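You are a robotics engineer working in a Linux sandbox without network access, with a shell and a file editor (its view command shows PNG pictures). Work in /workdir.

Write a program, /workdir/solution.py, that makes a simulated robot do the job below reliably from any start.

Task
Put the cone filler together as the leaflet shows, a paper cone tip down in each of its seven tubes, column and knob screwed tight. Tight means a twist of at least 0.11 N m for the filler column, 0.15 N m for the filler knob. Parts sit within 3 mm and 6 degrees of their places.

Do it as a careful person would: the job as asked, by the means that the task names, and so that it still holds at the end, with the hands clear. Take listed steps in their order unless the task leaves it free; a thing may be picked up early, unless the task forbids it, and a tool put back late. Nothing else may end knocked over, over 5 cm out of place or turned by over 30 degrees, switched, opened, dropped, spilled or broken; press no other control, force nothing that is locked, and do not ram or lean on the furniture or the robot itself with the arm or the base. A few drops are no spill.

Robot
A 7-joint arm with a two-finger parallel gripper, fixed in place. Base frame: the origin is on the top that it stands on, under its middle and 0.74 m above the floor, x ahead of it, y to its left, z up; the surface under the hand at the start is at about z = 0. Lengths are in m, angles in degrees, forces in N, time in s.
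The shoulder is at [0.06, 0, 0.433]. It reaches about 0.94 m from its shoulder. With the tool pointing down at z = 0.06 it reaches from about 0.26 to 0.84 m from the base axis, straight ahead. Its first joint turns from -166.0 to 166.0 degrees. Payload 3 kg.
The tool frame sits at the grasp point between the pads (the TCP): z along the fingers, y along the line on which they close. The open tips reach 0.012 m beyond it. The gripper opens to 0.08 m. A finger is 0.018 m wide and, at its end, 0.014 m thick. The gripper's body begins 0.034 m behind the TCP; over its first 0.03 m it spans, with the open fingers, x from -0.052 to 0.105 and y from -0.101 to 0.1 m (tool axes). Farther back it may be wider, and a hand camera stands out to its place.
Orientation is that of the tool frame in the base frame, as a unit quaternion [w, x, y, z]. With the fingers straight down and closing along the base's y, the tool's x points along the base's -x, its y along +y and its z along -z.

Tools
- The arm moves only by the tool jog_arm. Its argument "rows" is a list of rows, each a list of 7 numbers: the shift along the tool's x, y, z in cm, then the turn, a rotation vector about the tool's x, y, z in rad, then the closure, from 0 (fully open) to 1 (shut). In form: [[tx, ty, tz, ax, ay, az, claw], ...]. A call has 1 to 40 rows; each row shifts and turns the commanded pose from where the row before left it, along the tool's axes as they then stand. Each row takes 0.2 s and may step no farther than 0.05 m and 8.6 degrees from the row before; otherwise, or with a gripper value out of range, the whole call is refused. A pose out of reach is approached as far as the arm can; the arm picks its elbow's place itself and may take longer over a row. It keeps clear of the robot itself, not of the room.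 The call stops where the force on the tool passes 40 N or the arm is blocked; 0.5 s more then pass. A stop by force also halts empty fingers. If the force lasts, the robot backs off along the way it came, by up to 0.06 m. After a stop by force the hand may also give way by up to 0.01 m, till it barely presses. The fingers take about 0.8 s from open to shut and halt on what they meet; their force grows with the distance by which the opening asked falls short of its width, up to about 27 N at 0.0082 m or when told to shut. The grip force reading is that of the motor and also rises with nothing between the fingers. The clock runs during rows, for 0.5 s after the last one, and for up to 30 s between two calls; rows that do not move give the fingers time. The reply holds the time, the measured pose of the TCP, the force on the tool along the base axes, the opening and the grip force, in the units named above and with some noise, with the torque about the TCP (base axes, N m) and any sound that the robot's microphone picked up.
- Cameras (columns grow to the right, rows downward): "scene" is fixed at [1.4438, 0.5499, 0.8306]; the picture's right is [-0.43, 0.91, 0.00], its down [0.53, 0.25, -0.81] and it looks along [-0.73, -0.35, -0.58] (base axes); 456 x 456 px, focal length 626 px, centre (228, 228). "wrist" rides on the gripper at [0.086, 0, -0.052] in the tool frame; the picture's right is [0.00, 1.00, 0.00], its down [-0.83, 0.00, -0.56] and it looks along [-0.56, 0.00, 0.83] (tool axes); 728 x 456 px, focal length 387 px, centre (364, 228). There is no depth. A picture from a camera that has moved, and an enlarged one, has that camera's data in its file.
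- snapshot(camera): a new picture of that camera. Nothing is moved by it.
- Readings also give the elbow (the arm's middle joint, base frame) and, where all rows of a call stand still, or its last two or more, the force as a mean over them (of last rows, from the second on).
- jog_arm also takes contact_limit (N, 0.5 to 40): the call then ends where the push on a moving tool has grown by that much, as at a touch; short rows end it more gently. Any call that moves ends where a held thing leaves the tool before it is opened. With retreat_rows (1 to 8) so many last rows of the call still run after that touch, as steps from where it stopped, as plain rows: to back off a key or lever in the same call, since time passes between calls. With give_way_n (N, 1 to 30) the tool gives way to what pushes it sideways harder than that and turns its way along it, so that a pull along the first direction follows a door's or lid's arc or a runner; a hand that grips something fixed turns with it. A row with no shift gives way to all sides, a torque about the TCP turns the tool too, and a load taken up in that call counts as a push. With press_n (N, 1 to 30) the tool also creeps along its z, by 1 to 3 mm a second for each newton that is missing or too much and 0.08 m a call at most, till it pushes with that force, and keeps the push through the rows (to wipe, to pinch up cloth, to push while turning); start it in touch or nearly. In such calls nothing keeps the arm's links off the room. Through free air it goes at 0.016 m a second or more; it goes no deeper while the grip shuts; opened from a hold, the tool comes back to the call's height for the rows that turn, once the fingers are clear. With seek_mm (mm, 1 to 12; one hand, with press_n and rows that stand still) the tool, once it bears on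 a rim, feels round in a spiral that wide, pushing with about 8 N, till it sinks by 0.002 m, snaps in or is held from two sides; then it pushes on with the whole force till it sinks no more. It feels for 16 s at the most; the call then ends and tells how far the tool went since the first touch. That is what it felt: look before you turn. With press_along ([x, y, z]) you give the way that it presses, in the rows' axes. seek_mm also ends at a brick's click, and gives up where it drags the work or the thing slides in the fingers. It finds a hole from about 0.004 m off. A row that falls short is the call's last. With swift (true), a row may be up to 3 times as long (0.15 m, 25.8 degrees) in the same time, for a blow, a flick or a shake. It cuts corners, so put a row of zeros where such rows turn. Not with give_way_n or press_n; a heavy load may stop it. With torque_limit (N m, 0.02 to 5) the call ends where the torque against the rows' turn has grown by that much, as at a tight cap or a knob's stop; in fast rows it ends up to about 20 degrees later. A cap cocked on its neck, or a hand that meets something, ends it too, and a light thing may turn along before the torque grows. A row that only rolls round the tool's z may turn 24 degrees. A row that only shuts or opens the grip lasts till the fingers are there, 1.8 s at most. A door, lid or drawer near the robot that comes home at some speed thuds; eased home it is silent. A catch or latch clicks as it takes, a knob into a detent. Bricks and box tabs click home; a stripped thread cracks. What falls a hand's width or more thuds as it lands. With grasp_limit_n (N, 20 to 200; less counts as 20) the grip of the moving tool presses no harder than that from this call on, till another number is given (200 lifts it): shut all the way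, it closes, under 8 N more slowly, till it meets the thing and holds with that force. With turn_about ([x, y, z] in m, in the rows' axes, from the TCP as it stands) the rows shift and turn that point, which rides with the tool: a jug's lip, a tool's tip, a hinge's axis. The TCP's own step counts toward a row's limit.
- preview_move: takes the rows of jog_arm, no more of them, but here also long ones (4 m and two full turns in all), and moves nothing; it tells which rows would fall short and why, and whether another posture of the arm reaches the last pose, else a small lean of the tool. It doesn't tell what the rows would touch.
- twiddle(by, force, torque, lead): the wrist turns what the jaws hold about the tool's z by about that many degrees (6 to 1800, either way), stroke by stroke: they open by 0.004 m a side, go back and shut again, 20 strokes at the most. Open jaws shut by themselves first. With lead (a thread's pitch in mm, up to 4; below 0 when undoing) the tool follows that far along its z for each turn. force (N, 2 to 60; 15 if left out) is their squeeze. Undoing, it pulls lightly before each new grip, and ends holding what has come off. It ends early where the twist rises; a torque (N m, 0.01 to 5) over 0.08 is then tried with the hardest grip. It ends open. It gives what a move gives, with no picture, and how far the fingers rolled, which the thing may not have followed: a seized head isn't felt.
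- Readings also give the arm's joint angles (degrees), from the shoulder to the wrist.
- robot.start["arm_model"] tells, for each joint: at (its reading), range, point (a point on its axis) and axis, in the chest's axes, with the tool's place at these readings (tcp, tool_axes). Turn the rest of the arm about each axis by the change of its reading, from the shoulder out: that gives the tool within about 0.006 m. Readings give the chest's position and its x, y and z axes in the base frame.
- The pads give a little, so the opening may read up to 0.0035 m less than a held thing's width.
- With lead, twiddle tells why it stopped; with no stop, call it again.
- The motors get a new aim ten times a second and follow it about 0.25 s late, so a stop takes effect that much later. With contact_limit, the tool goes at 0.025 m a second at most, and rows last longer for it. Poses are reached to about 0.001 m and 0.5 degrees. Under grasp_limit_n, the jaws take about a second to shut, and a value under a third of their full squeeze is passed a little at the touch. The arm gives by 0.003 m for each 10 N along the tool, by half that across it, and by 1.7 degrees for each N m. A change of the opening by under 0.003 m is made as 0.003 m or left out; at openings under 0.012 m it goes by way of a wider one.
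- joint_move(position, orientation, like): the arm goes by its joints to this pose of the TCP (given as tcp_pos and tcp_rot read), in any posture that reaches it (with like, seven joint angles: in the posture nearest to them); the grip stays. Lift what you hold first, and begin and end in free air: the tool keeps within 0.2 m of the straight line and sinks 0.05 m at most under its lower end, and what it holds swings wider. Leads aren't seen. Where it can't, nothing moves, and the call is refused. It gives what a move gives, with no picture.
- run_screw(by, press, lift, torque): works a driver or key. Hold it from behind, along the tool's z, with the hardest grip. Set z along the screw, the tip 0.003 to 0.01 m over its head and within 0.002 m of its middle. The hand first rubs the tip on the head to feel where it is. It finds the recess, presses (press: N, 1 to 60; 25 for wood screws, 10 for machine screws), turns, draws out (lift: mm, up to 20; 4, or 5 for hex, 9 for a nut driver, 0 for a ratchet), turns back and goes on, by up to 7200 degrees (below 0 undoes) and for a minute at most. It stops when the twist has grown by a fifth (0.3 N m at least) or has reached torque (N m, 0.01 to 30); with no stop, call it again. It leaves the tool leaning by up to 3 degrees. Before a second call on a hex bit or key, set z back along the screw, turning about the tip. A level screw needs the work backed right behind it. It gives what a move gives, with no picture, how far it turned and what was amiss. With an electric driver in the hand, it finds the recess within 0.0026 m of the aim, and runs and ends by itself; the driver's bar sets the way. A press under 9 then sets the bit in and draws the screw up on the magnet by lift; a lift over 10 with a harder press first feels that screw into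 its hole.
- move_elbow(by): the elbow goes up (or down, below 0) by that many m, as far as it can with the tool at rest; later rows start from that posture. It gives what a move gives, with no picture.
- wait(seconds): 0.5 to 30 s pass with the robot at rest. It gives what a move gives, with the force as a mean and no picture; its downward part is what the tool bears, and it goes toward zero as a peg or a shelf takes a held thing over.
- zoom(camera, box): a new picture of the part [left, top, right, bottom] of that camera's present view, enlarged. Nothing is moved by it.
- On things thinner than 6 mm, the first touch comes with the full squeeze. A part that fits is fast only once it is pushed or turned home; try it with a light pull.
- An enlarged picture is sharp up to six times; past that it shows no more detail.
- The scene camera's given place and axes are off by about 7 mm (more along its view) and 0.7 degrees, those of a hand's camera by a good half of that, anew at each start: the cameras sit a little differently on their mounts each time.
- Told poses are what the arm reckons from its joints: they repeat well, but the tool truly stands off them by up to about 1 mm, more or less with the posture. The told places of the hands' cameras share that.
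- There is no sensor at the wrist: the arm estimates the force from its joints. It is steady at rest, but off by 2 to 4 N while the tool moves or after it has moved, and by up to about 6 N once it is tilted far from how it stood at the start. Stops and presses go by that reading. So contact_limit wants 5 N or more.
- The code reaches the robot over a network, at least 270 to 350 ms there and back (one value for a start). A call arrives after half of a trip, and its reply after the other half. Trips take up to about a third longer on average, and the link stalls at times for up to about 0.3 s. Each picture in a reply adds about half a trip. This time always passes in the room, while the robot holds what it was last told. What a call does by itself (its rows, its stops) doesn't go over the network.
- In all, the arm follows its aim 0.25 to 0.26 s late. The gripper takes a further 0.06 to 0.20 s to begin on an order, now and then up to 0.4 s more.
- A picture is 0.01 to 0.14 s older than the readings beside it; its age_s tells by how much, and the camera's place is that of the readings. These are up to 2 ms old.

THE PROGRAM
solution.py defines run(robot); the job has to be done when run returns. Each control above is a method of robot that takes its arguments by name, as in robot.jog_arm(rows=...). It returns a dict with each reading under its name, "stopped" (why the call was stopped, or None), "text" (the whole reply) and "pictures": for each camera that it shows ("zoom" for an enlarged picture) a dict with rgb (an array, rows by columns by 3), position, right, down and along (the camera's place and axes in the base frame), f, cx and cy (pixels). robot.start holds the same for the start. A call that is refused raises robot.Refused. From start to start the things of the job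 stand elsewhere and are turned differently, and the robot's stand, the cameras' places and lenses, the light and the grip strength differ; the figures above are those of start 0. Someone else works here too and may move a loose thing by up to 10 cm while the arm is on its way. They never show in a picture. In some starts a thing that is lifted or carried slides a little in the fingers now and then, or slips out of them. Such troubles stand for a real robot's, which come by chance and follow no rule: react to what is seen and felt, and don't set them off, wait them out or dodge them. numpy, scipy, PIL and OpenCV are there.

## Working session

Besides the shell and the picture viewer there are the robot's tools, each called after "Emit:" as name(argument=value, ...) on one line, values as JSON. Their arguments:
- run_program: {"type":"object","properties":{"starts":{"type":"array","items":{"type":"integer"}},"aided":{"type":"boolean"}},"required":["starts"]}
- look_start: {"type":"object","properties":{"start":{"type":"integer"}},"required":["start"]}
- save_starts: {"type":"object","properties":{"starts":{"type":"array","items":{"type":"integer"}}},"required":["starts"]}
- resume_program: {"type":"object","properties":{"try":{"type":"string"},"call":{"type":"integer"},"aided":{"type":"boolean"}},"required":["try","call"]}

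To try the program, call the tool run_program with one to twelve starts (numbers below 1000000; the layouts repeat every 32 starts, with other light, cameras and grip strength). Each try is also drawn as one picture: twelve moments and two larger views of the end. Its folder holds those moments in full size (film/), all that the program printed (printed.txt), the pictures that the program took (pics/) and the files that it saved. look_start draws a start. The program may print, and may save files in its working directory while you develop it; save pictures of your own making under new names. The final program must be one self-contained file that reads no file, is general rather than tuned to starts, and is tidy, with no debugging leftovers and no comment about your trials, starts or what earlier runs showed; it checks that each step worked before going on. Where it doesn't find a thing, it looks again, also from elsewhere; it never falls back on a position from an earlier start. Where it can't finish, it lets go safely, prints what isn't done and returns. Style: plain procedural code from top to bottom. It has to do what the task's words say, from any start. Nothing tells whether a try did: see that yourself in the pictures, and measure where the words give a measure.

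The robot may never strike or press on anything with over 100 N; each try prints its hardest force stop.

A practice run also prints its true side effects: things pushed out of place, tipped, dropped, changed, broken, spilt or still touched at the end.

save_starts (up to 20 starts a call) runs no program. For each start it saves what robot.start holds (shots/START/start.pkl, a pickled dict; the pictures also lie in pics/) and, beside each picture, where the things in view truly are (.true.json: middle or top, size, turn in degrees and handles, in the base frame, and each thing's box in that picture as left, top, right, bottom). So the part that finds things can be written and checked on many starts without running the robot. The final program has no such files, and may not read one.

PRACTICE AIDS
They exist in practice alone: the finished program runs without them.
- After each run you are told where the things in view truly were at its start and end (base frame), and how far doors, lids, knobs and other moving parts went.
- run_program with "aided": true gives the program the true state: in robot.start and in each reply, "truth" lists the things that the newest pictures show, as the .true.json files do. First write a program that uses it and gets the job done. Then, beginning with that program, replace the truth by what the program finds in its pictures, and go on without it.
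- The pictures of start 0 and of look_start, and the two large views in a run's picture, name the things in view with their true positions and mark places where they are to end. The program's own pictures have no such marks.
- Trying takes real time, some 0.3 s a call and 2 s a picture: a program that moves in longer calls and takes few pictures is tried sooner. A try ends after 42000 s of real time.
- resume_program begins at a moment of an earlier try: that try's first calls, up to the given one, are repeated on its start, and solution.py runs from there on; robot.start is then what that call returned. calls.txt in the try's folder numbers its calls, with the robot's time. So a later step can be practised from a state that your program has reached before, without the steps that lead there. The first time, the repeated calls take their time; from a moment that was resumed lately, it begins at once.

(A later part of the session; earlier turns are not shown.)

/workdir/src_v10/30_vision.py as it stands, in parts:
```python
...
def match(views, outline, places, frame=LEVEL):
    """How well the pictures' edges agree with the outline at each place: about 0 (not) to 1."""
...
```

Emit:
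run_program(starts=[16,17,18,19,20,21])

```text
start 16: the program ran to its end; ended at 1189 s after 523 calls; force stops 0; side effects: none; picture: runs/062_start16/film.png
truly, at the start (base frame, m): filler base middle [0.451, 0.024, 0.017], turned 48.0 degrees; guide disc middle [0.203, 0.06, 0.011], turned 8.0 degrees; cone tube middle [0.186, -0.224, 0.059], turned 6.0 degrees; paper cone middle [0.599, -0.181, 0.061], turned -5.0 degrees; cone tube middle [0.227, -0.219, 0.059], turned 6.0 degrees; paper cone middle [0.641, -0.184, 0.061], turned -5.0 degrees; cone tube middle [0.269, -0.215, 0.059], turned 6.0 degrees; paper cone middle [0.683, -0.188, 0.061], turned -5.0 degrees; cone tube middle [0.311, -0.21, 0.059], turned 6.0 degrees; paper cone middle [0.725, -0.192, 0.061], turned -5.0 degrees; cone tube middle [0.201, -0.172, 0.059], turned 6.0 degrees; paper cone middle [0.625, -0.133, 0.061], turned -5.0 degrees; cone tube middle [0.243, -0.167, 0.059], turned 6.0 degrees; paper cone middle [0.666, -0.137, 0.061], turned -5.0 degrees; cone tube middle [0.285, -0.163, 0.059], turned 6.0 degrees; paper cone middle [0.708, -0.14, 0.061], turned -5.0 degrees
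truly, at the end (base frame, m): filler base middle [0.451, 0.024, 0.017], turned 48.0 degrees; guide disc middle [0.451, 0.024, 0.073], turned -3.0 degrees; cone tube middle [0.43, -0.014, 0.063], turned 27.0 degrees; paper cone middle [0.488, 0.048, 0.069], turned 6.0 degrees; cone tube middle [0.409, 0.017, 0.063], turned -70.0 degrees; paper cone middle [0.42, 0.054, 0.069], turned -16.0 degrees; paper cone middle [0.43, -0.013, 0.069], turned -111.0 degrees; cone tube middle [0.486, 0.048, 0.063], turned 29.0 degrees; paper cone middle [0.49, 0.011, 0.069], turned 18.0 degrees; cone tube middle [0.492, 0.011, 0.063], turned 106.0 degrees; paper cone middle [0.454, 0.066, 0.069], turned -16.0 degrees; cone tube middle [0.467, -0.016, 0.063], turned -4.0 degrees; paper cone middle [0.407, 0.018, 0.069], turned 34.0 degrees; paper cone middle [0.466, -0.016, 0.069], turned 32.0 degrees; filling dish middle [0.451, 0.024, 0.129], turned -57.0 degrees; filler knob middle [0.451, 0.024, 0.155], turned 141.0 degrees
Setback: the knob is not where it was
The cone filler is put together.

start 17: the program ran to its end; ended at 1212 s after 551 calls; force stops 0; side effects: none; picture: runs/062_start17/film.png
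truly, at the start (base frame, m): filler base middle [0.303, 0.411, 0.017], turned -152.0 degrees; guide disc middle [0.496, 0.516, 0.011], turned -134.0 degrees; cone tube middle [0.484, 0.719, 0.059], turned -148.0 degrees; paper cone middle [0.13, 0.351, 0.061], turned -139.0 degrees; cone tube middle [0.448, 0.697, 0.059], turned -148.0 degrees; paper cone middle [0.099, 0.324, 0.061], turned -139.0 degrees; cone tube middle [0.413, 0.675, 0.059], turned -148.0 degrees; paper cone middle [0.067, 0.296, 0.061], turned -139.0 degrees; cone tube middle [0.377, 0.653, 0.059], turned -148.0 degrees; paper cone middle [0.035, 0.268, 0.061], turned -139.0 degrees; cone tube middle [0.493, 0.666, 0.059], turned -148.0 degrees; paper cone middle [0.147, 0.3, 0.061], turned -139.0 degrees; cone tube middle [0.457, 0.644, 0.059], turned -148.0 degrees; paper cone middle [0.116, 0.272, 0.061], turned -139.0 degrees; cone tube middle [0.421, 0.621, 0.059], turned -148.0 degrees; paper cone middle [0.084, 0.244, 0.061], turned -139.0 degrees
truly, at the end (base frame, m): filler base middle [0.303, 0.411, 0.017], turned -152.0 degrees; guide disc middle [0.303, 0.411, 0.073], turned -51.0 degrees; cone tube middle [0.346, 0.402, 0.063], turned 38.0 degrees; paper cone middle [0.336, 0.438, 0.069], turned -144.0 degrees; cone tube middle [0.323, 0.372, 0.063], turned -35.0 degrees; paper cone middle [0.302, 0.454, 0.069], turned 171.0 degrees; paper cone middle [0.261, 0.399, 0.069], turned -159.0 degrees; cone tube middle [0.302, 0.454, 0.063], turned -67.0 degrees; paper cone middle [0.323, 0.372, 0.069], turned 132.0 degrees; cone tube middle [0.285, 0.372, 0.063], turned -171.0 degrees; paper cone middle [0.269, 0.436, 0.069], turned -110.0 degrees; paper cone middle [0.285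, 0.372, 0.069], turned -149.0 degrees; cone tube middle [0.336, 0.438, 0.063], turned -90.0 degrees; paper cone middle [0.345, 0.402, 0.069], turned -179.0 degrees; filling dish middle [0.303, 0.411, 0.129], turned 100.0 degrees; filler knob middle [0.303, 0.411, 0.155], turned 79.0 degrees
Setback: the disc is not where it was
Setback: the knob is out of reach
The cone filler is put together.

start 18: the program ran to its end; ended at 1099 s after 491 calls; force stops 0; side effects: none; picture: runs/062_start18/film.png
truly, at the start (base frame, m): filler base middle [0.48, 0.028, 0.017], turned -167.0 degrees; guide disc middle [0.794, -0.004, 0.011], turned 164.0 degrees; cone tube middle [0.813, 0.237, 0.059], turned -146.0 degrees; paper cone middle [0.304, 0.214, 0.061], turned 174.0 degrees; cone tube middle [0.778, 0.213, 0.059], turned -146.0 degrees; paper cone middle [0.262, 0.218, 0.061], turned 174.0 degrees; cone tube middle [0.743, 0.189, 0.059], turned -146.0 degrees; paper cone middle [0.22, 0.223, 0.061], turned 174.0 degrees; cone tube middle [0.709, 0.166, 0.059], turned -146.0 degrees; paper cone middle [0.179, 0.227, 0.061], turned 174.0 degrees; cone tube middle [0.824, 0.183, 0.059], turned -146.0 degrees; cone tube middle [0.789, 0.16, 0.059], turned -146.0 degrees; cone tube middle [0.754, 0.136, 0.059], turned -146.0 degrees; paper cone middle [0.194, 0.175, 0.061], turned 174.0 degrees; filling dish middle [0.275, 0.018, 0.013], turned 71.0 degrees; filler column middle [0.548, 0.174, 0.075], turned 179.0 degrees
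truly, at the end (base frame, m): filler base middle [0.48, 0.028, 0.017], turned -167.0 degrees; guide disc middle [0.48, 0.028, 0.073], turned -176.0 degrees; cone tube middle [0.516, 0.004, 0.063], turned 65.0 degrees; paper cone middle [0.521, 0.04, 0.069], turned 138.0 degrees; cone tube middle [0.449, -0.001, 0.063], turned -78.0 degrees; paper cone middle [0.496, 0.069, 0.069], turned 161.0 degrees; cone tube middle [0.459, 0.065, 0.063], turned -10.0 degrees; paper cone middle [0.459, 0.065, 0.069], turned -179.0 degrees; cone tube middle [0.521, 0.041, 0.063], turned -141.0 degrees; paper cone middle [0.449, -0.002, 0.069], turned 47.0 degrees; cone tube middle [0.484, -0.014, 0.063], turned -101.0 degrees; paper cone middle [0.437, 0.034, 0.069], turned 176.0 degrees; cone tube middle [0.438, 0.034, 0.063], turned 11.0 degrees; paper cone middle [0.482, -0.014, 0.069], turned 116.0 degrees; cone tube middle [0.496, 0.068, 0.063], turned -88.0 degrees; paper cone middle [0.514, 0.004, 0.069], turned 148.0 degrees
The cone filler is put together.

start 19: the program ran to its end; ended at 614 s after 267 calls; force stops 0; side effects: none; picture: runs/062_start19/film.png
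truly, at the start (base frame, m): filler base middle [0.373, 0.267, 0.017], turned -47.0 degrees; guide disc middle [0.231, 0.148, 0.011], turned 57.0 degrees; cone tube middle [0.253, -0.059, 0.059], turned 46.0 degrees; paper cone middle [0.659, 0.31, 0.061], turned 56.0 degrees; cone tube middle [0.282, -0.029, 0.059], turned 46.0 degrees; paper cone middle [0.682, 0.345, 0.061], turned 56.0 degrees; cone tube middle [0.311, 0.001, 0.059], turned 46.0 degrees; paper cone middle [0.706, 0.38, 0.061], turned 56.0 degrees; cone tube middle [0.341, 0.031, 0.059], turned 46.0 degrees; paper cone middle [0.729, 0.414, 0.061], turned 56.0 degrees; cone tube middle [0.231, -0.009, 0.059], turned 46.0 degrees; paper cone middle [0.629, 0.356, 0.061], turned 56.0 degrees; cone tube middle [0.261, 0.021, 0.059], turned 46.0 degrees; paper cone middle [0.653, 0.39, 0.061], turned 56.0 degrees; cone tube middle [0.29, 0.051, 0.059], turned 46.0 degrees; paper cone middle [0.676, 0.425, 0.061], turned 56.0 degrees
truly, at the end (base frame, m): filler base middle [0.373, 0.267, 0.017], turned -47.0 degrees; guide disc middle [0.231, 0.148, 0.011], turned 57.0 degrees; cone tube middle [0.253, -0.059, 0.059], turned 46.0 degrees; paper cone middle [0.659, 0.31, 0.061], turned 56.0 degrees; cone tube middle [0.282, -0.029, 0.059], turned 46.0 degrees; paper cone middle [0.682, 0.345, 0.061], turned 56.0 degrees; cone tube middle [0.311, 0.001, 0.059], turned 46.0 degrees; paper cone middle [0.706, 0.38, 0.061], turned 56.0 degrees; cone tube middle [0.341, 0.031, 0.059], turned 46.0 degrees; paper cone middle [0.729, 0.414, 0.061], turned 56.0 degrees; cone tube middle [0.231, -0.009, 0.059], turned 46.0 degrees; paper cone middle [0.629, 0.356, 0.061], turned 56.0 degrees; cone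 tube middle [0.261, 0.021, 0.059], turned 46.0 degrees; paper cone middle [0.653, 0.39, 0.061], turned 56.0 degrees; cone tube middle [0.29, 0.051, 0.059], turned 46.0 degrees; paper cone middle [0.676, 0.425, 0.061], turned 56.0 degrees
Setback: the column slipped out of the fingers
Setback: no column was found
Setback: no column was found
Setback: no column was found
Setback: no column was found
Setback: no column was found
Not done: column, disc, tube 1, tube 2, tube 3, tube 4, tube 5, tube 6, tube 7, cone 1, cone 2, cone 3, cone 4, cone 5, cone 6, cone 7, dish, knob

start 20: the program ran to its end; ended at 1127 s after 490 calls; force stops 0; side effects: none; picture: runs/062_start20/film.png
truly, at the start (base frame, m): filler base middle [0.409, 0.206, 0.017], turned 121.0 degrees; guide disc middle [0.23, 0.142, 0.011], turned 138.0 degrees; cone tube middle [0.248, -0.081, 0.059], turned 37.0 degrees; paper cone middle [0.639, 0.325, 0.061], turned 34.0 degrees; cone tube middle [0.281, -0.055, 0.059], turned 37.0 degrees; paper cone middle [0.674, 0.349, 0.061], turned 34.0 degrees; cone tube middle [0.315, -0.03, 0.059], turned 37.0 degrees; paper cone middle [0.709, 0.372, 0.061], turned 34.0 degrees; cone tube middle [0.348, -0.005, 0.059], turned 37.0 degrees; paper cone middle [0.743, 0.396, 0.061], turned 34.0 degrees; cone tube middle [0.234, -0.028, 0.059], turned 37.0 degrees; paper cone middle [0.628, 0.378, 0.061], turned 34.0 degrees; cone tube middle [0.268, -0.003, 0.059], turned 37.0 degrees; paper cone middle [0.663, 0.402, 0.061], turned 34.0 degrees; cone tube middle [0.302, 0.023, 0.059], turned 37.0 degrees; paper cone middle [0.698, 0.425, 0.061], turned 34.0 degrees
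truly, at the end (base frame, m): filler base middle [0.409, 0.206, 0.017], turned 121.0 degrees; guide disc middle [0.41, 0.205, 0.073], turned 172.0 degrees; cone tube middle [0.404, 0.163, 0.063], turned 37.0 degrees; paper cone middle [0.451, 0.208, 0.069], turned 16.0 degrees; paper cone middle [0.397, 0.248, 0.069], turned -40.0 degrees; cone tube middle [0.434, 0.241, 0.063], turned 137.0 degrees; paper cone middle [0.372, 0.183, 0.069], turned 35.0 degrees; cone tube middle [0.452, 0.209, 0.063], turned 40.0 degrees; paper cone middle [0.438, 0.173, 0.069], turned 32.0 degrees; cone tube middle [0.439, 0.174, 0.063], turned 70.0 degrees; paper cone middle [0.434, 0.24, 0.069], turned 101.0 degrees; cone tube middle [0.373, 0.183, 0.063], turned -52.0 degrees; paper cone middle [0.371, 0.221, 0.069], turned 59.0 degrees; paper cone middle [0.404, 0.164, 0.069], turned -1.0 degrees; filling dish middle [0.409, 0.205, 0.129], turned -87.0 degrees; filler knob middle [0.409, 0.206, 0.155], turned -21.0 degrees
The cone filler is put together.

start 21: the program ran to its end; ended at 1149 s after 525 calls; force stops 0; side effects: none; picture: runs/062_start21/film.png
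truly, at the start (base frame, m): filler base middle [0.48, 0.244, 0.017], turned 100.0 degrees; guide disc middle [0.709, 0.413, 0.011], turned -141.0 degrees; cone tube middle [0.608, 0.596, 0.059], turned -130.0 degrees; paper cone middle [0.244, 0.315, 0.061], turned -146.0 degrees; cone tube middle [0.581, 0.564, 0.059], turned -130.0 degrees; paper cone middle [0.21, 0.291, 0.061], turned -146.0 degrees; cone tube middle [0.554, 0.532, 0.059], turned -130.0 degrees; paper cone middle [0.175, 0.267, 0.061], turned -146.0 degrees; cone tube middle [0.527, 0.5, 0.059], turned -130.0 degrees; paper cone middle [0.14, 0.244, 0.061], turned -146.0 degrees; cone tube middle [0.633, 0.548, 0.059], turned -130.0 degrees; paper cone middle [0.255, 0.262, 0.061], turned -146.0 degrees; cone tube middle [0.606, 0.516, 0.059], turned -130.0 degrees; paper cone middle [0.22, 0.238, 0.061], turned -146.0 degrees; cone tube middle [0.579, 0.484, 0.059], turned -130.0 degrees; paper cone middle [0.186, 0.214, 0.061], turned -146.0 degrees
truly, at the end (base frame, m): filler base middle [0.48, 0.244, 0.017], turned 99.0 degrees; guide disc middle [0.48, 0.244, 0.073], turned 150.0 degrees; cone tube middle [0.521, 0.232, 0.063], turned 53.0 degrees; paper cone middle [0.516, 0.27, 0.069], turned 136.0 degrees; cone tube middle [0.459, 0.207, 0.063], turned -55.0 degrees; paper cone middle [0.482, 0.287, 0.069], turned -170.0 degrees; cone tube middle [0.448, 0.273, 0.063], turned 8.0 degrees; paper cone middle [0.438, 0.238, 0.069], turned -171.0 degrees; cone tube middle [0.515, 0.269, 0.063], turned -125.0 degrees; paper cone middle [0.496, 0.205, 0.069], turned 131.0 degrees; cone tube middle [0.496, 0.205, 0.063], turned -90.0 degrees; paper cone middle [0.448, 0.273, 0.069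], turned -118.0 degrees; paper cone middle [0.46, 0.207, 0.069], turned 102.0 degrees; cone tube middle [0.482, 0.287, 0.063], turned -89.0 degrees; paper cone middle [0.521, 0.234, 0.069], turned 175.0 degrees; filling dish middle [0.48, 0.244, 0.129], turned -110.0 degrees
Setback: the disc is not where it was
The cone filler is put together.
```

View /workdir/runs/062_start19/film.png

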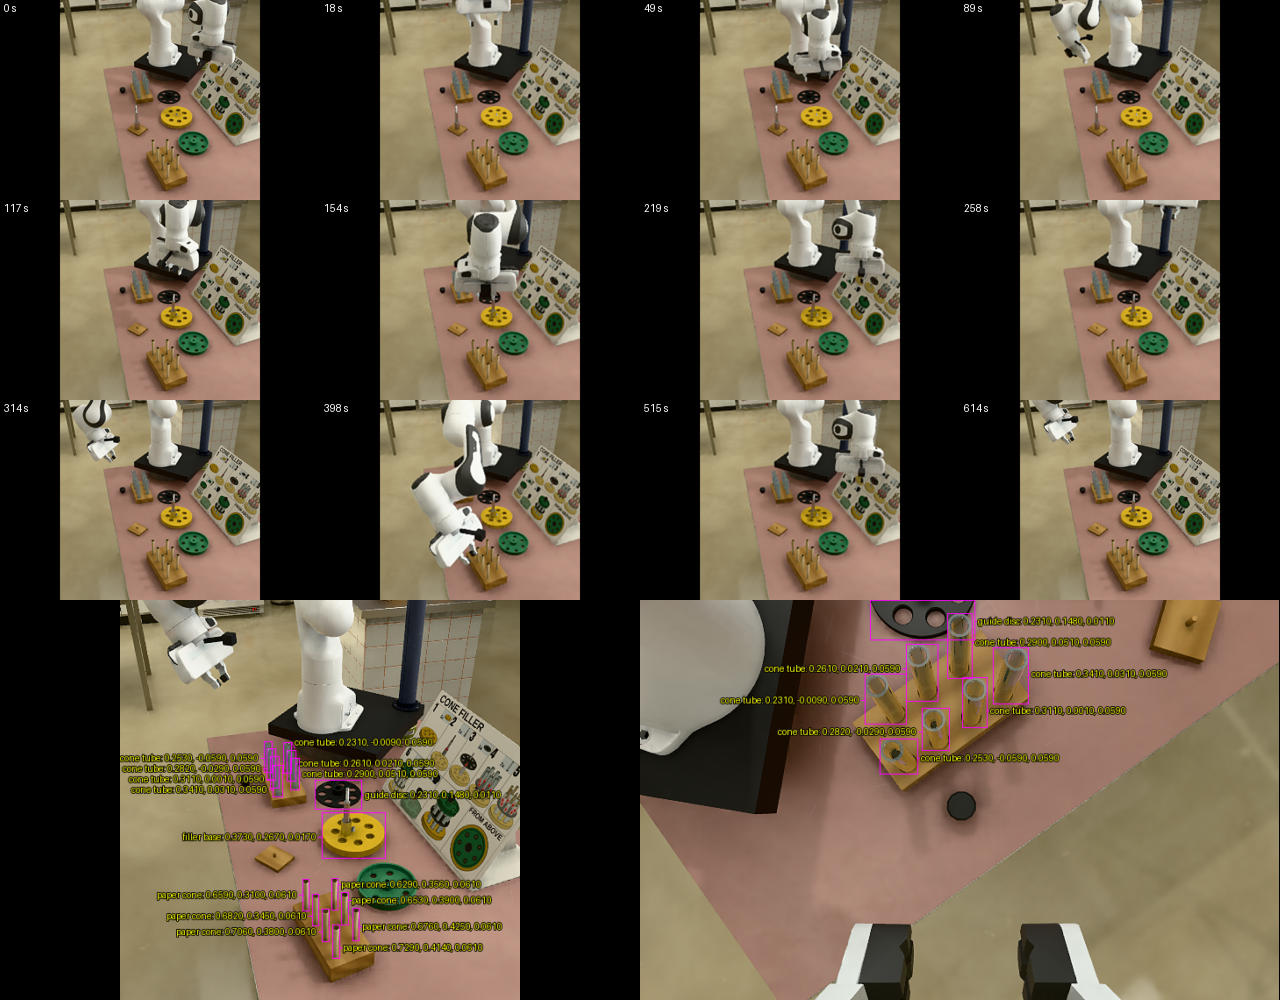

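```bash
cd /workdir; grep -v "^  #\|^way\|^  look" runs/062_start19/log.txt | cut -c1-200 | head -70; grep -n -B14 -A2 "LOST" runs/062_start19/log.txt | cut -c1-200; cat dev/v.py
```

```text
disc [0.92, 0.18, 0.17, 0.16, 0.16, 0.15, 0.13] [[230.6, 148.2, 0.0]]
dish [0.84, 0.2, 0.16, 0.15, 0.13, 0.12, 0.12] [[492.0, 410.3, 0.0]]
tube [0.66, 0.58, 0.57, 0.34, 0.29, 0.26] [[290.0, 51.5, 6.0], [310.6, 0.9, 6.0], [340.0, 30.9, 6.0], [260.0, 20.2, 6.0], [240.0, 424.9, 6.0], [298.6, 536.2, 6.0]]
cone [0.76, 0.74, 0.72, 0.7, 0.51, 0.49, 0.48, 0.39, 0.37, 0.37, 0.35, 0.3, 0.29] [[658.6, 310.9, 6.0], [681.9, 345.6, 6.0], [652.6, 391.6, 6.0], [629.3, 356.9, 6.0], [298.6, 532.9, 6.0], [706.6, 380.
knob [0.46] [[316.7, -93.8, 0.0]]
column [0.55, 0.27, 0.24] [[533.3, 148.9, 10.0]]
cone [0.86, 0.85, 0.81, 0.8, 0.8, 0.8, 0.76, 0.23] [[728.9, 414.7, 6.0], [628.2, 355.4, 6.0], [705.6, 379.4, 6.0], [676.3, 425.4, 6.0], [681.6, 344.7, 6.0], [658.3, 310.0, 6.0], [652.2, 390.7, 6.0]]
tube [0.85, 0.82, 0.78, 0.77, 0.76, 0.74, 0.72, 0.16, 0.11, 0.11] [[310.8, 1.0, 6.0], [252.2, -59.0, 6.0], [231.5, -8.9, 6.0], [340.2, 31.1, 6.0], [260.9, 20.3, 6.0], [281.5, -29.0, 6.0], [290.2, 51.0
stray knob 0.86 [316.3, -94.3, 12.5] False
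MARK survey 43 cpu 21
STEP column None
grips [(1.3, [17.0, 0.0]), (1.4, [29.0, 0.0]), (1.4, [5.0, 0.0])]
cheapest [(1.3, [0.53, 0.15, 0.11, 17.46, 0.0]), (1.4, [0.53, 0.15, 0.11, 29.46, 0.0])]
sight column 0.7 [-0.4, -0.5, -0.0] [532.8, 148.4, 10.0]
sight column 0.69 [-0.2, 0.7, -0.0] [532.7, 149.1, 10.0]
ends [(4.0, [184.0, -0.0]), (4.7, [136.0, -0.0]), (5.1, [124.0, -0.0])]
  TEXT joint_move heard: thud | stopped: the held thing left the tool; the commanded pose is now the measured one
TROUBLE the column slipped out of the fingers
MARK trouble54 54 cpu 23
filler 0.88 [-0.1, -0.1, 0.6] 0.0
review column None 0.12 [1.5, 0.0, -12.0]
disc [0.94, 0.15, 0.15, 0.14, 0.13, 0.12, 0.12] [[230.6, 148.2, 0.0]]
dish [0.84, 0.18, 0.17, 0.17, 0.16, 0.13, 0.11] [[492.0, 409.6, 0.0]]
tube [0.63, 0.63, 0.62, 0.55, 0.35, 0.32] [[290.0, 50.9, 6.0], [260.7, 21.6, 6.0], [311.3, 0.9, 6.0], [340.0, 30.9, 6.0], [323.3, 504.9, 6.0], [230.6, -9.8, 6.0]]
cone [0.7, 0.7, 0.69, 0.69, 0.68, 0.68, 0.67, 0.48, 0.41, 0.32, 0.31, 0.31, 0.3] [[705.3, 379.5, 6.0], [657.9, 310.2, 6.0], [628.6, 356.2, 6.0], [681.9, 344.9, 6.0], [729.3, 414.2, 6.0], [676.0, 425.6
knob [0.36] [[360.7, 572.2, 0.0]]
column [0.32, 0.25] [[283.3, 421.6, 10.0]]
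cone [0.89, 0.86, 0.84, 0.83, 0.8, 0.8, 0.8, 0.23, 0.18, 0.17] [[628.5, 355.6, 6.0], [729.1, 414.3, 6.0], [675.8, 425.0, 6.0], [657.8, 310.3, 6.0], [705.8, 379.6, 6.0], [652.5, 390.3, 6.0], [681.8, 34
tube [0.82, 0.82, 0.76, 0.73, 0.73, 0.72, 0.65, 0.26, 0.24, 0.23, 0.17, 0.17, 0.16] [[311.0, 1.0, 6.0], [281.6, -29.0, 6.0], [231.7, -9.0, 6.0], [253.0, -59.0, 6.0], [260.3, 21.0, 6.0], [289.6, 51.0, 
stray knob 0.43 [286.4, 452.4, 12.5] False
stray knob 0.32 [283.4, 454.1, 12.8] 64
stray knob 0.21 [297.2, 446.0, 15.7] -40
stray knob 0.12 [192.4, -64.7, 12.5] False
stray knob 0.1 [216.5, -85.6, 12.8] -29
stray knob 0.0 [179.7, -78.6, 14.8] -25
stray knob 0.24 [257.0, 415.5, 12.5] False
stray knob 0.25 [254.8, 418.6, 12.8] 65
stray knob 0.22 [266.1, 405.6, 15.7] -40
stray knob 0.45 [257.4, 108.8, 12.5] False
stray knob 0.4 [256.4, 108.7, 12.8] 29
stray knob 0.55 [270.5, 121.4, 15.7] -35
stray knob 0.39 [219.5, 193.3, 12.5] False
stray knob 0.36 [224.3, 195.0, 12.8] 50
stray knob 0.55 [206.5, 189.5, 15.7] 120
MARK stock107 107 cpu 56
STEP column None
TROUBLE no column was found
MARK trouble107 107 cpu 56
filler 0.88 [-0.1, -0.3, 0.6] -0.0
review column None 0.12 [1.0, -1.5, -12.0]
disc [0.93, 0.15, 0.15, 0.13, 0.12, 0.12, 0.11] [[230.6, 148.2, 0.0]]
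dish [0.86, 0.17, 0.17, 0.15, 0.12, 0.12, 0.1] [[491.3, 409.6, 0.0]]
tube [0.81, 0.77, 0.75, 0.73, 0.72, 0.7, 0.69, 0.31, 0.3, 0.28, 0.26] [[310.6, 0.9, 6.0], [281.3, -29.8, 6.0], [340.0, 30.9, 6.0], [252.0, -59.8, 6.0], [230.6, -9.8, 6.0], [260.0, 20.9, 6.0], [289.3, 
cone [0.66, 0.42, 0.37, 0.32, 0.31, 0.3, 0.29, 0.28, 0.28, 0.26] [[658.6, 310.2, 6.0], [298.6, 531.5, 6.0], [630.0, 356.9, 6.0], [102.6, 432.9, 6.0], [269.9, 435.0, 6.0], [281.3, 452.9, 6.0], [323.3, 
knob [0.85] [[316.0, -95.1, 0.0]]
column [0.28] [[292.0, 445.6, 10.0]]
cone [0.88, 0.87, 0.83, 0.82, 0.82, 0.8, 0.8, 0.18] [[729.2, 414.3, 6.0], [628.5, 355.6, 6.0], [657.9, 310.3, 6.0], [675.9, 425.0, 6.0], [681.9, 345.0, 6.0], [705.9, 379.6, 6.0], [652.6, 390.3, 6.0]]
tube [0.82, 0.82, 0.76, 0.73, 0.72, 0.69, 0.67, 0.25, 0.24, 0.23, 0.17, 0.16, 0.15] [[311.0, 1.0, 6.0], [281.6, -29.0, 6.0], [231.7, -9.0, 6.0], [289.6, 51.0, 6.0], [253.0, -59.0, 6.0], [260.3, 21.0, 
stray knob 0.87 [316.5, -94.4, 12.5] False
MARK stock138 138 cpu 73
STEP column None
TROUBLE no column was found
MARK trouble138 138 cpu 73
filler 0.88 [-0.1, -0.0, 0.5] 0.0
review column None 0.12 [0.5, -1.0, -12.0]
disc [0.93, 0.17, 0.16, 0.15, 0.15, 0.14, 0.09] [[230.6, 148.2, 0.0]]
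dish [0.84, 0.23, 0.21, 0.16, 0.15, 0.13, 0.12] [[492.0, 409.6, 0.0]]
tube [0.79, 0.75, 0.65, 0.59, 0.39, 0.33, 0.29] [[311.3, 0.9, 6.0], [340.0, 30.9, 6.0], [290.0, 51.6, 6.0], [260.6, 21.6, 6.0], [148.7, 288.2, 6.0], [271.3, 468.9, 6.0], [264.6, 395.6, 6.0]]
cone [0.78, 0.74, 0.7, 0.68, 0.37, 0.36, 0.36, 0.35, 0.35, 0.34, 0.32] [[682.0, 344.9, 6.0], [629.3, 356.2, 6.0], [652.0, 390.9, 6.0], [657.9, 310.2, 6.0], [239.3, 590.9, 6.0], [272.0, 432.2, 6.0], [7
knob [0.84] [[316.7, -94.4, 0.0]]
77-  #45 join t99 [533.2, 149.3, 200.2, 17.6, 0.4] q [17, 16, 0, 138, -1, 27, 0] F [0.8, -1.2, -0.2] M [0.19, 0.06, -0.19] w 0.0305 0.0  
78-  #46 join t100 [533.3, 149.0, 177.7, 17.5, -0.1] q [17, 19, 0, 138, -1, 23, 0] F [0.3, 0.1, -0.4] M [0.11, 0.05, -0.09] w 0.0305 0.0  
79-  look 18
80-sight column 0.7 [-0.4, -0.5, -0.0] [532.8, 148.4, 10.0]
81-  #48 jog_ t101 [533.0, 148.5, 164.1, 17.5, -0.1] q [17, 21, 0, 138, -1, 21, 0] F [0.7, 0.5, -0.3] M [-0.09, 0.09, 0.09] w 0.0305 0.0  
82-  look 19
83-sight column 0.69 [-0.2, 0.7, -0.0] [532.7, 149.1, 10.0]
84-  #50 jog_ t106 [533.3, 148.1, 106.7, 17.5, 0.0] q [17, 30, 0, 135, -1, 15, 1] F [0.8, 0.2, 0.2] M [0.03, 0.13, 0.01] w 0.0305 0.0  
85-  #51 jog_ t107 [533.3, 148.1, 106.9, 17.5, -0.1] q [17, 30, 0, 135, -1, 15, 1] F [0.6, 0.0, 0.3] M [0.0, 0.09, 0.01] w 0.0132 45.4  
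86-  #52 jog_ t109 [532.4, 148.0, 142.6, 17.5, 0.0] q [17, 24, 0, 137, -1, 19, 1] F [0.9, 0.1, -4.6] M [0.13, 0.18, -0.22] w 0.0132 44.9  
87-ends [(4.0, [184.0, -0.0]), (4.7, [136.0, -0.0]), (5.1, [124.0, -0.0])]
88-way 32.3 0.282 17.6
89-  #53 join t111 [519.5, 158.7, 282.1, 31.3, -0.1] q [-21, 4, 40, 140, -4, 37, -9] F [1.4, 0.7, -3.5] M [-0.02, 0.23, -0.19] w 0.0132 45.3  
90-  TEXT joint_move heard: thud | stopped: the held thing left the tool; the commanded pose is now the measured one
91:  #54 LOST t115 [386.7, 258.8, 272.7] 0.0 the held thing left the tool; the commanded pose is now the measured one
92-TROUBLE the column slipped out of the fingers
93-MARK trouble54 54 cpu 23
import sys
from lib import *
fs=sorted(glob.glob(f'/workdir/runs/{sys.argv[1]}*/*look.pkl')); idx=eval(sys.argv[2]) if len(sys.argv)>2 else range(len(fs))
show([pickle.load(open(fs[i],'rb'))['rgb'] for i in idx], int(sys.argv[3]) if len(sys.argv)>3 else 2, float(sys.argv[4]) if len(sys.argv)>4 else 1)
```

```bash
cd /workdir/dev; python3 v.py 062_start19 "[23,24,25,26]" 2 1
```

```text
(no output)
```

View /workdir/tmp/m.png

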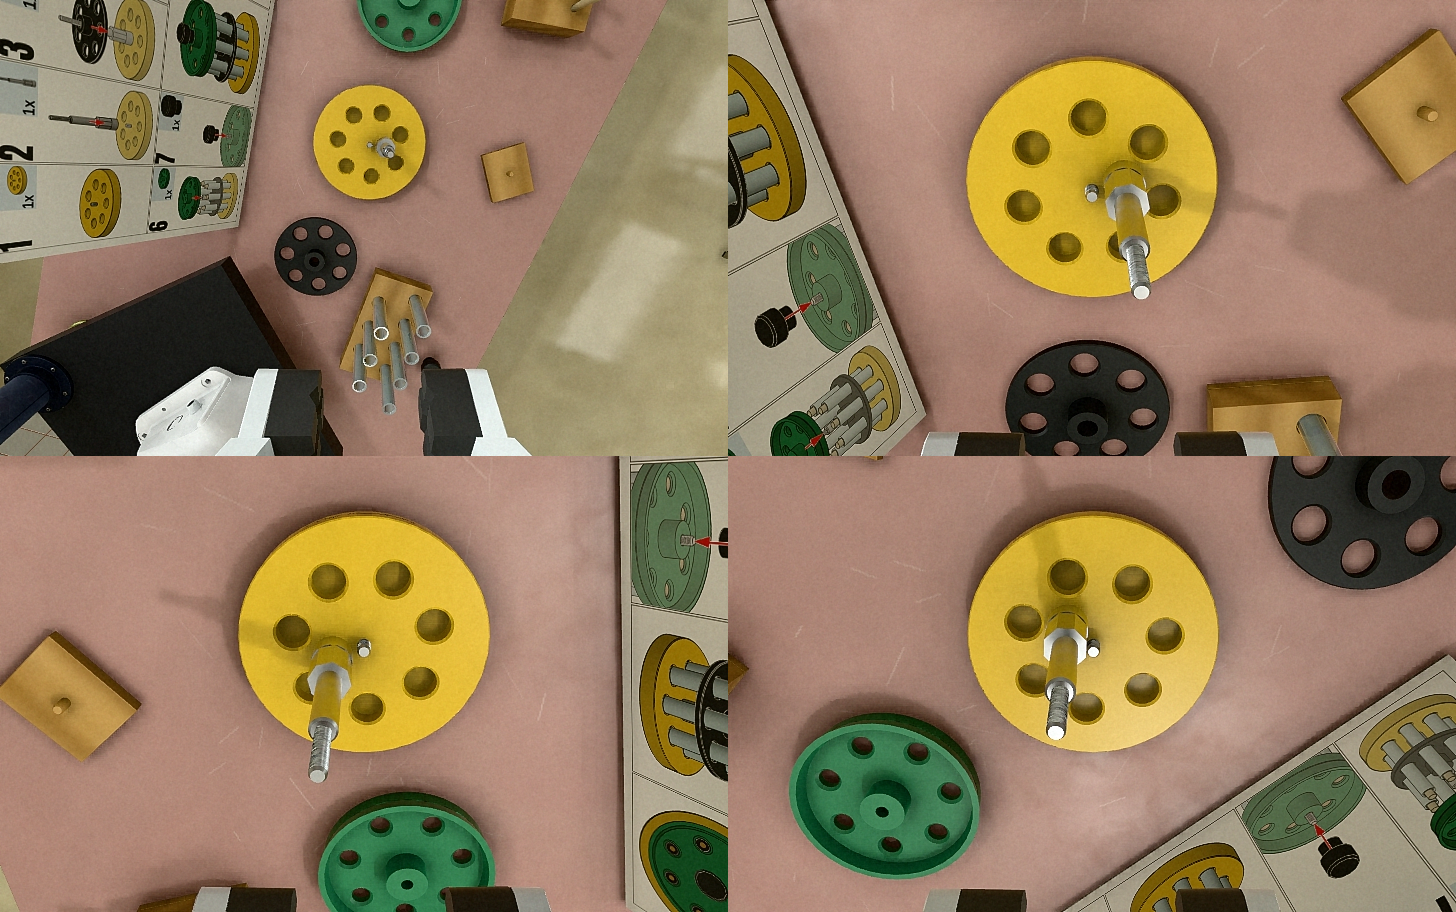

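```bash
cd /workdir; cat > dev/n1.py <<'EOF'
import glob,re,os
import numpy as np
n=0
for f in sorted(glob.glob('/workdir/runs/*/log.txt')):
    L=open(f).read().split('\n')
    if not any(l.startswith('MARK survey') for l in L): continue
    n+=1
    step=None; grip=None
    for i,l in enumerate(L):
        if l.startswith('STEP'): step=l[5:]; grip=None
        m=re.match(r'  #\d+ \w* t(\d+) \[(.*?)\].* w ([\d.]+) ([\d.]+)',l)
        if m and grip is None and float(m[4])>12 and step: grip=(int(m[1]),np.array(eval(m[2]))[:3])
        if 'FORCED' in l or 'DROP' in l: step=None
        m=re.match(r'  #\d+ LOST t(\d+) \[(.*?)\]',l)
        if m and step and grip:
            p=np.array(eval(m[2])); print(f.split('/')[3], step, 'dt',int(m[1])-grip[0],'dxy %.0f dz %.0f'%(np.hypot(*(p-grip[1])[:2]),(p-grip[1])[2]))
print(n)
EOF
python3 dev/n1.py; grep -n -B3 -A60 "LOST" runs/062_start17/log.txt | head -0; grep -v "^  look" runs/062_start17/log.txt | grep -B32 -A3 "knob is out of reach" | cut -c1-210
```

```text
034_start2 tube 0 0 dt 2 dxy 0 dz 35
034_start4 tube 2 0 dt 2 dxy 1 dz 35
038_start2 tube 1 dt 2 dxy 1 dz 35
038_start6 knob None dt 4 dxy 5 dz 156
041_start1 disc None dt 4 dxy 0 dz 186
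041_start1 tube 5 dt 2 dxy 0 dz 34
041_start10 dish None dt 2 dxy 0 dz 35
042_start14 tube 0 dt 2 dxy 0 dz 34
042_start36 tube 3 dt 2 dxy 0 dz 36
043_start39 knob None dt 6 dxy 35 dz 172
043_start40 tube 6 dt 2 dxy 1 dz 35
043_start40 tube 6 dt 2 dxy 0 dz 35
044_start45 disc None dt 3 dxy 9 dz 107
056_start46 tube 0 dt 1 dxy 1 dz 33
056_start46 tube 6 dt 2 dxy 0 dz 35
056_start72 column None dt 3 dxy 13 dz 112
057_start164 disc None dt 2 dxy 1 dz 36
057_start168 tube 2 dt 2 dxy 1 dz 35
057_start47 dish None dt 3 dxy 1 dz 117
057_start70 dish None dt 2 dxy 0 dz 36
062_start19 column None dt 8 dxy 184 dz 166
100
  #458 join t897 [259.3, 238.7, 184.9, -190.1, 0.1] q [57, -3, -8, 172, -2, 11, -119] F [1.3, 1.3, 1.5] M [-0.01, 0.19, 0.09] w 0.0449 0.1  
  #459 join t898 [246.8, 222.7, 154.2, -190.1, -0.0] q [68, 5, -11, 173, 23, 2, -136] F [1.9, 1.2, -0.1] M [-0.07, 0.24, -0.02] w 0.0449 0.1  
  #460 join t900 [240.8, 215.4, 124.4, -190.1, 0.1] q [46, 14, 12, 172, 29, -6, -141] F [0.3, 0.3, 1.5] M [0.03, 0.12, -0.02] w 0.0449 0.1  
  #461 join t901 [241.2, 215.6, 93.9, -190.1, 0.1] q [39, 24, 18, 168, 33, -13, -146] F [1.4, 0.2, 1.6] M [0.06, 0.14, 0.09] w 0.0449 0.1  
sight dish 0.81 [1.3, -0.2, -0.0] [242.1, 215.4, -0.0]
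  #463 jog_ t903 [242.2, 215.5, 49.8, -190.1, 0.1] q [36, 37, 19, 163, 32, -22, -148] F [1.1, 0.2, 1.1] M [0.0, 0.1, 0.04] w 0.0449 0.1  
sight dish 0.75 [0.1, -0.0, -0.1] [242.2, 215.4, -0.1]
  #465 jog_ t906 [242.0, 215.5, 23.9, -190.1, 0.1] q [36, 43, 18, 160, 30, -25, -148] F [0.7, -0.1, 2.1] M [0.08, 0.17, 0.15] w 0.0449 0.1  
  #466 jog_ t908 [242.0, 215.6, 23.9, -190.1, 0.1] q [36, 43, 18, 160, 30, -26, -148] F [1.0, 0.4, 2.1] M [-0.03, 0.17, 0.09] w 0.0299 23.7  
  #467 jog_ t909 [241.7, 214.9, 58.7, -190.1, 0.1] q [37, 34, 19, 165, 31, -20, -147] F [0.2, 1.3, -0.6] M [-0.02, 0.03, -0.16] w 0.0299 24.1  
ends [(3.3, [405.0, 0.0]), (3.5, [353.0, 0.0]), (3.5, [456.0, 0.0])]
way 31.4 0.209 22.9
  #468 join t911 [241.9, 215.1, 119.1, -190.1, 0.1] q [43, 16, 16, 171, 35, -7, -146] F [0.8, 1.8, -1.0] M [-0.14, 0.11, -0.09] w 0.0299 23.8  
  #469 join t913 [248.8, 223.1, 149.7, -190.1, 0.2] q [61, 6, -5, 172, 19, 1, -134] F [0.3, 0.2, 0.2] M [0.1, 0.06, -0.07] w 0.0299 24.0  
  #470 join t914 [271.7, 264.3, 209.4, -203.8, 0.2] q [50, -5, 2, 167, 0, 18, -105] F [0.1, -0.5, -2.0] M [-0.02, 0.01, -0.03] w 0.0299 24.7  
  #471 join t918 [303.3, 411.1, 199.0, 45.0, 0.0] q [49, 14, 9, 142, -5, 25, 18] F [-0.2, 0.3, -1.7] M [-0.11, -0.09, 0.07] w 0.0299 23.5  
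held dish 1 score 0.69 moved [-0.2, 0.0, -0.0] turned [-0.1  0.1 -0. ] offset [-0.1, 0.0, 24.0] 
filler seen 0.38 0.9
  #473 jog_ t921 [302.2, 410.5, 184.3, 44.6, -0.0] q [50, 16, 8, 142, -7, 23, 20] F [-0.5, 0.7, 0.5] M [-0.05, -0.04, 0.13] w 0.0299 23.7  
  #474 jog_ t922 [302.9, 411.3, 179.3, 44.6, -0.0] q [50, 17, 8, 141, -7, 22, 20] F [-0.5, 0.3, 0.7] M [-0.04, -0.07, 0.1] w 0.0299 24.3  
  #475 jog_ t924 [302.4, 410.8, 165.5, 44.6, -0.0] q [51, 19, 8, 141, -8, 20, 21] F [0.4, 0.7, 0.3] M [-0.12, 0.02, 0.16] w 0.0299 24.0  
lowered [-0.3, -0.2, -0.5]
  #476 jog_ t926 [302.7, 410.8, 140.6, 44.6, -0.0] q [52, 23, 6, 140, -10, 17, 22] F [1.4, 1.5, 0.4] M [-0.16, 0.18, 0.03] w 0.0299 24.4  
lowered [0.3, 0.0, -0.4]
  #477 jog_ t928 [302.7, 410.9, 140.8, 44.6, -0.0] q [52, 23, 6, 140, -10, 17, 22] F [1.3, 1.1, 1.8] M [-0.13, 0.2, 0.02] w 0.0397 0.0  
  #478 jog_ t929 [302.4, 410.5, 211.0, 44.6, -0.1] q [49, 12, 10, 142, -5, 26, 19] F [0.2, 1.1, 0.6] M [-0.15, 0.1, 0.01] w 0.0397 0.0  
SEATED dish 0.62 [-0.4, -0.5, 0.0] -0.3
MARK dish 479 cpu 80
STEP knob None
grips [(1047.9, [139.0, 7.0]), (1611.6, [187.0, -14.0]), (1616.3, [187.0, -7.0])]
cheapest [(1047.9, [0.4, 0.32, 0.02, 139.36, 7.0]), (1611.6, [0.4, 0.32, 0.02, 187.36, -14.0])]
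  #480 jog_ t932 [302.4, 410.5, 210.7, 44.6, -0.0] q [49, 12, 10, 142, -5, 26, 19] F [0.3, 1.1, 0.7] M [-0.15, 0.1, 0.02] w 0.0438 0.0  
TROUBLE the knob is out of reach
MARK trouble480 480 cpu 82
  #481 jog_ t933 [302.4, 410.5, 210.7, 44.6, -0.0] q [49, 12, 10, 142, -5, 26, 19] F [0.2, 1.1, 0.6] M [-0.15, 0.1, 0.02] w 0.0438 0.1  
way 19.7 0.475 50.2
```

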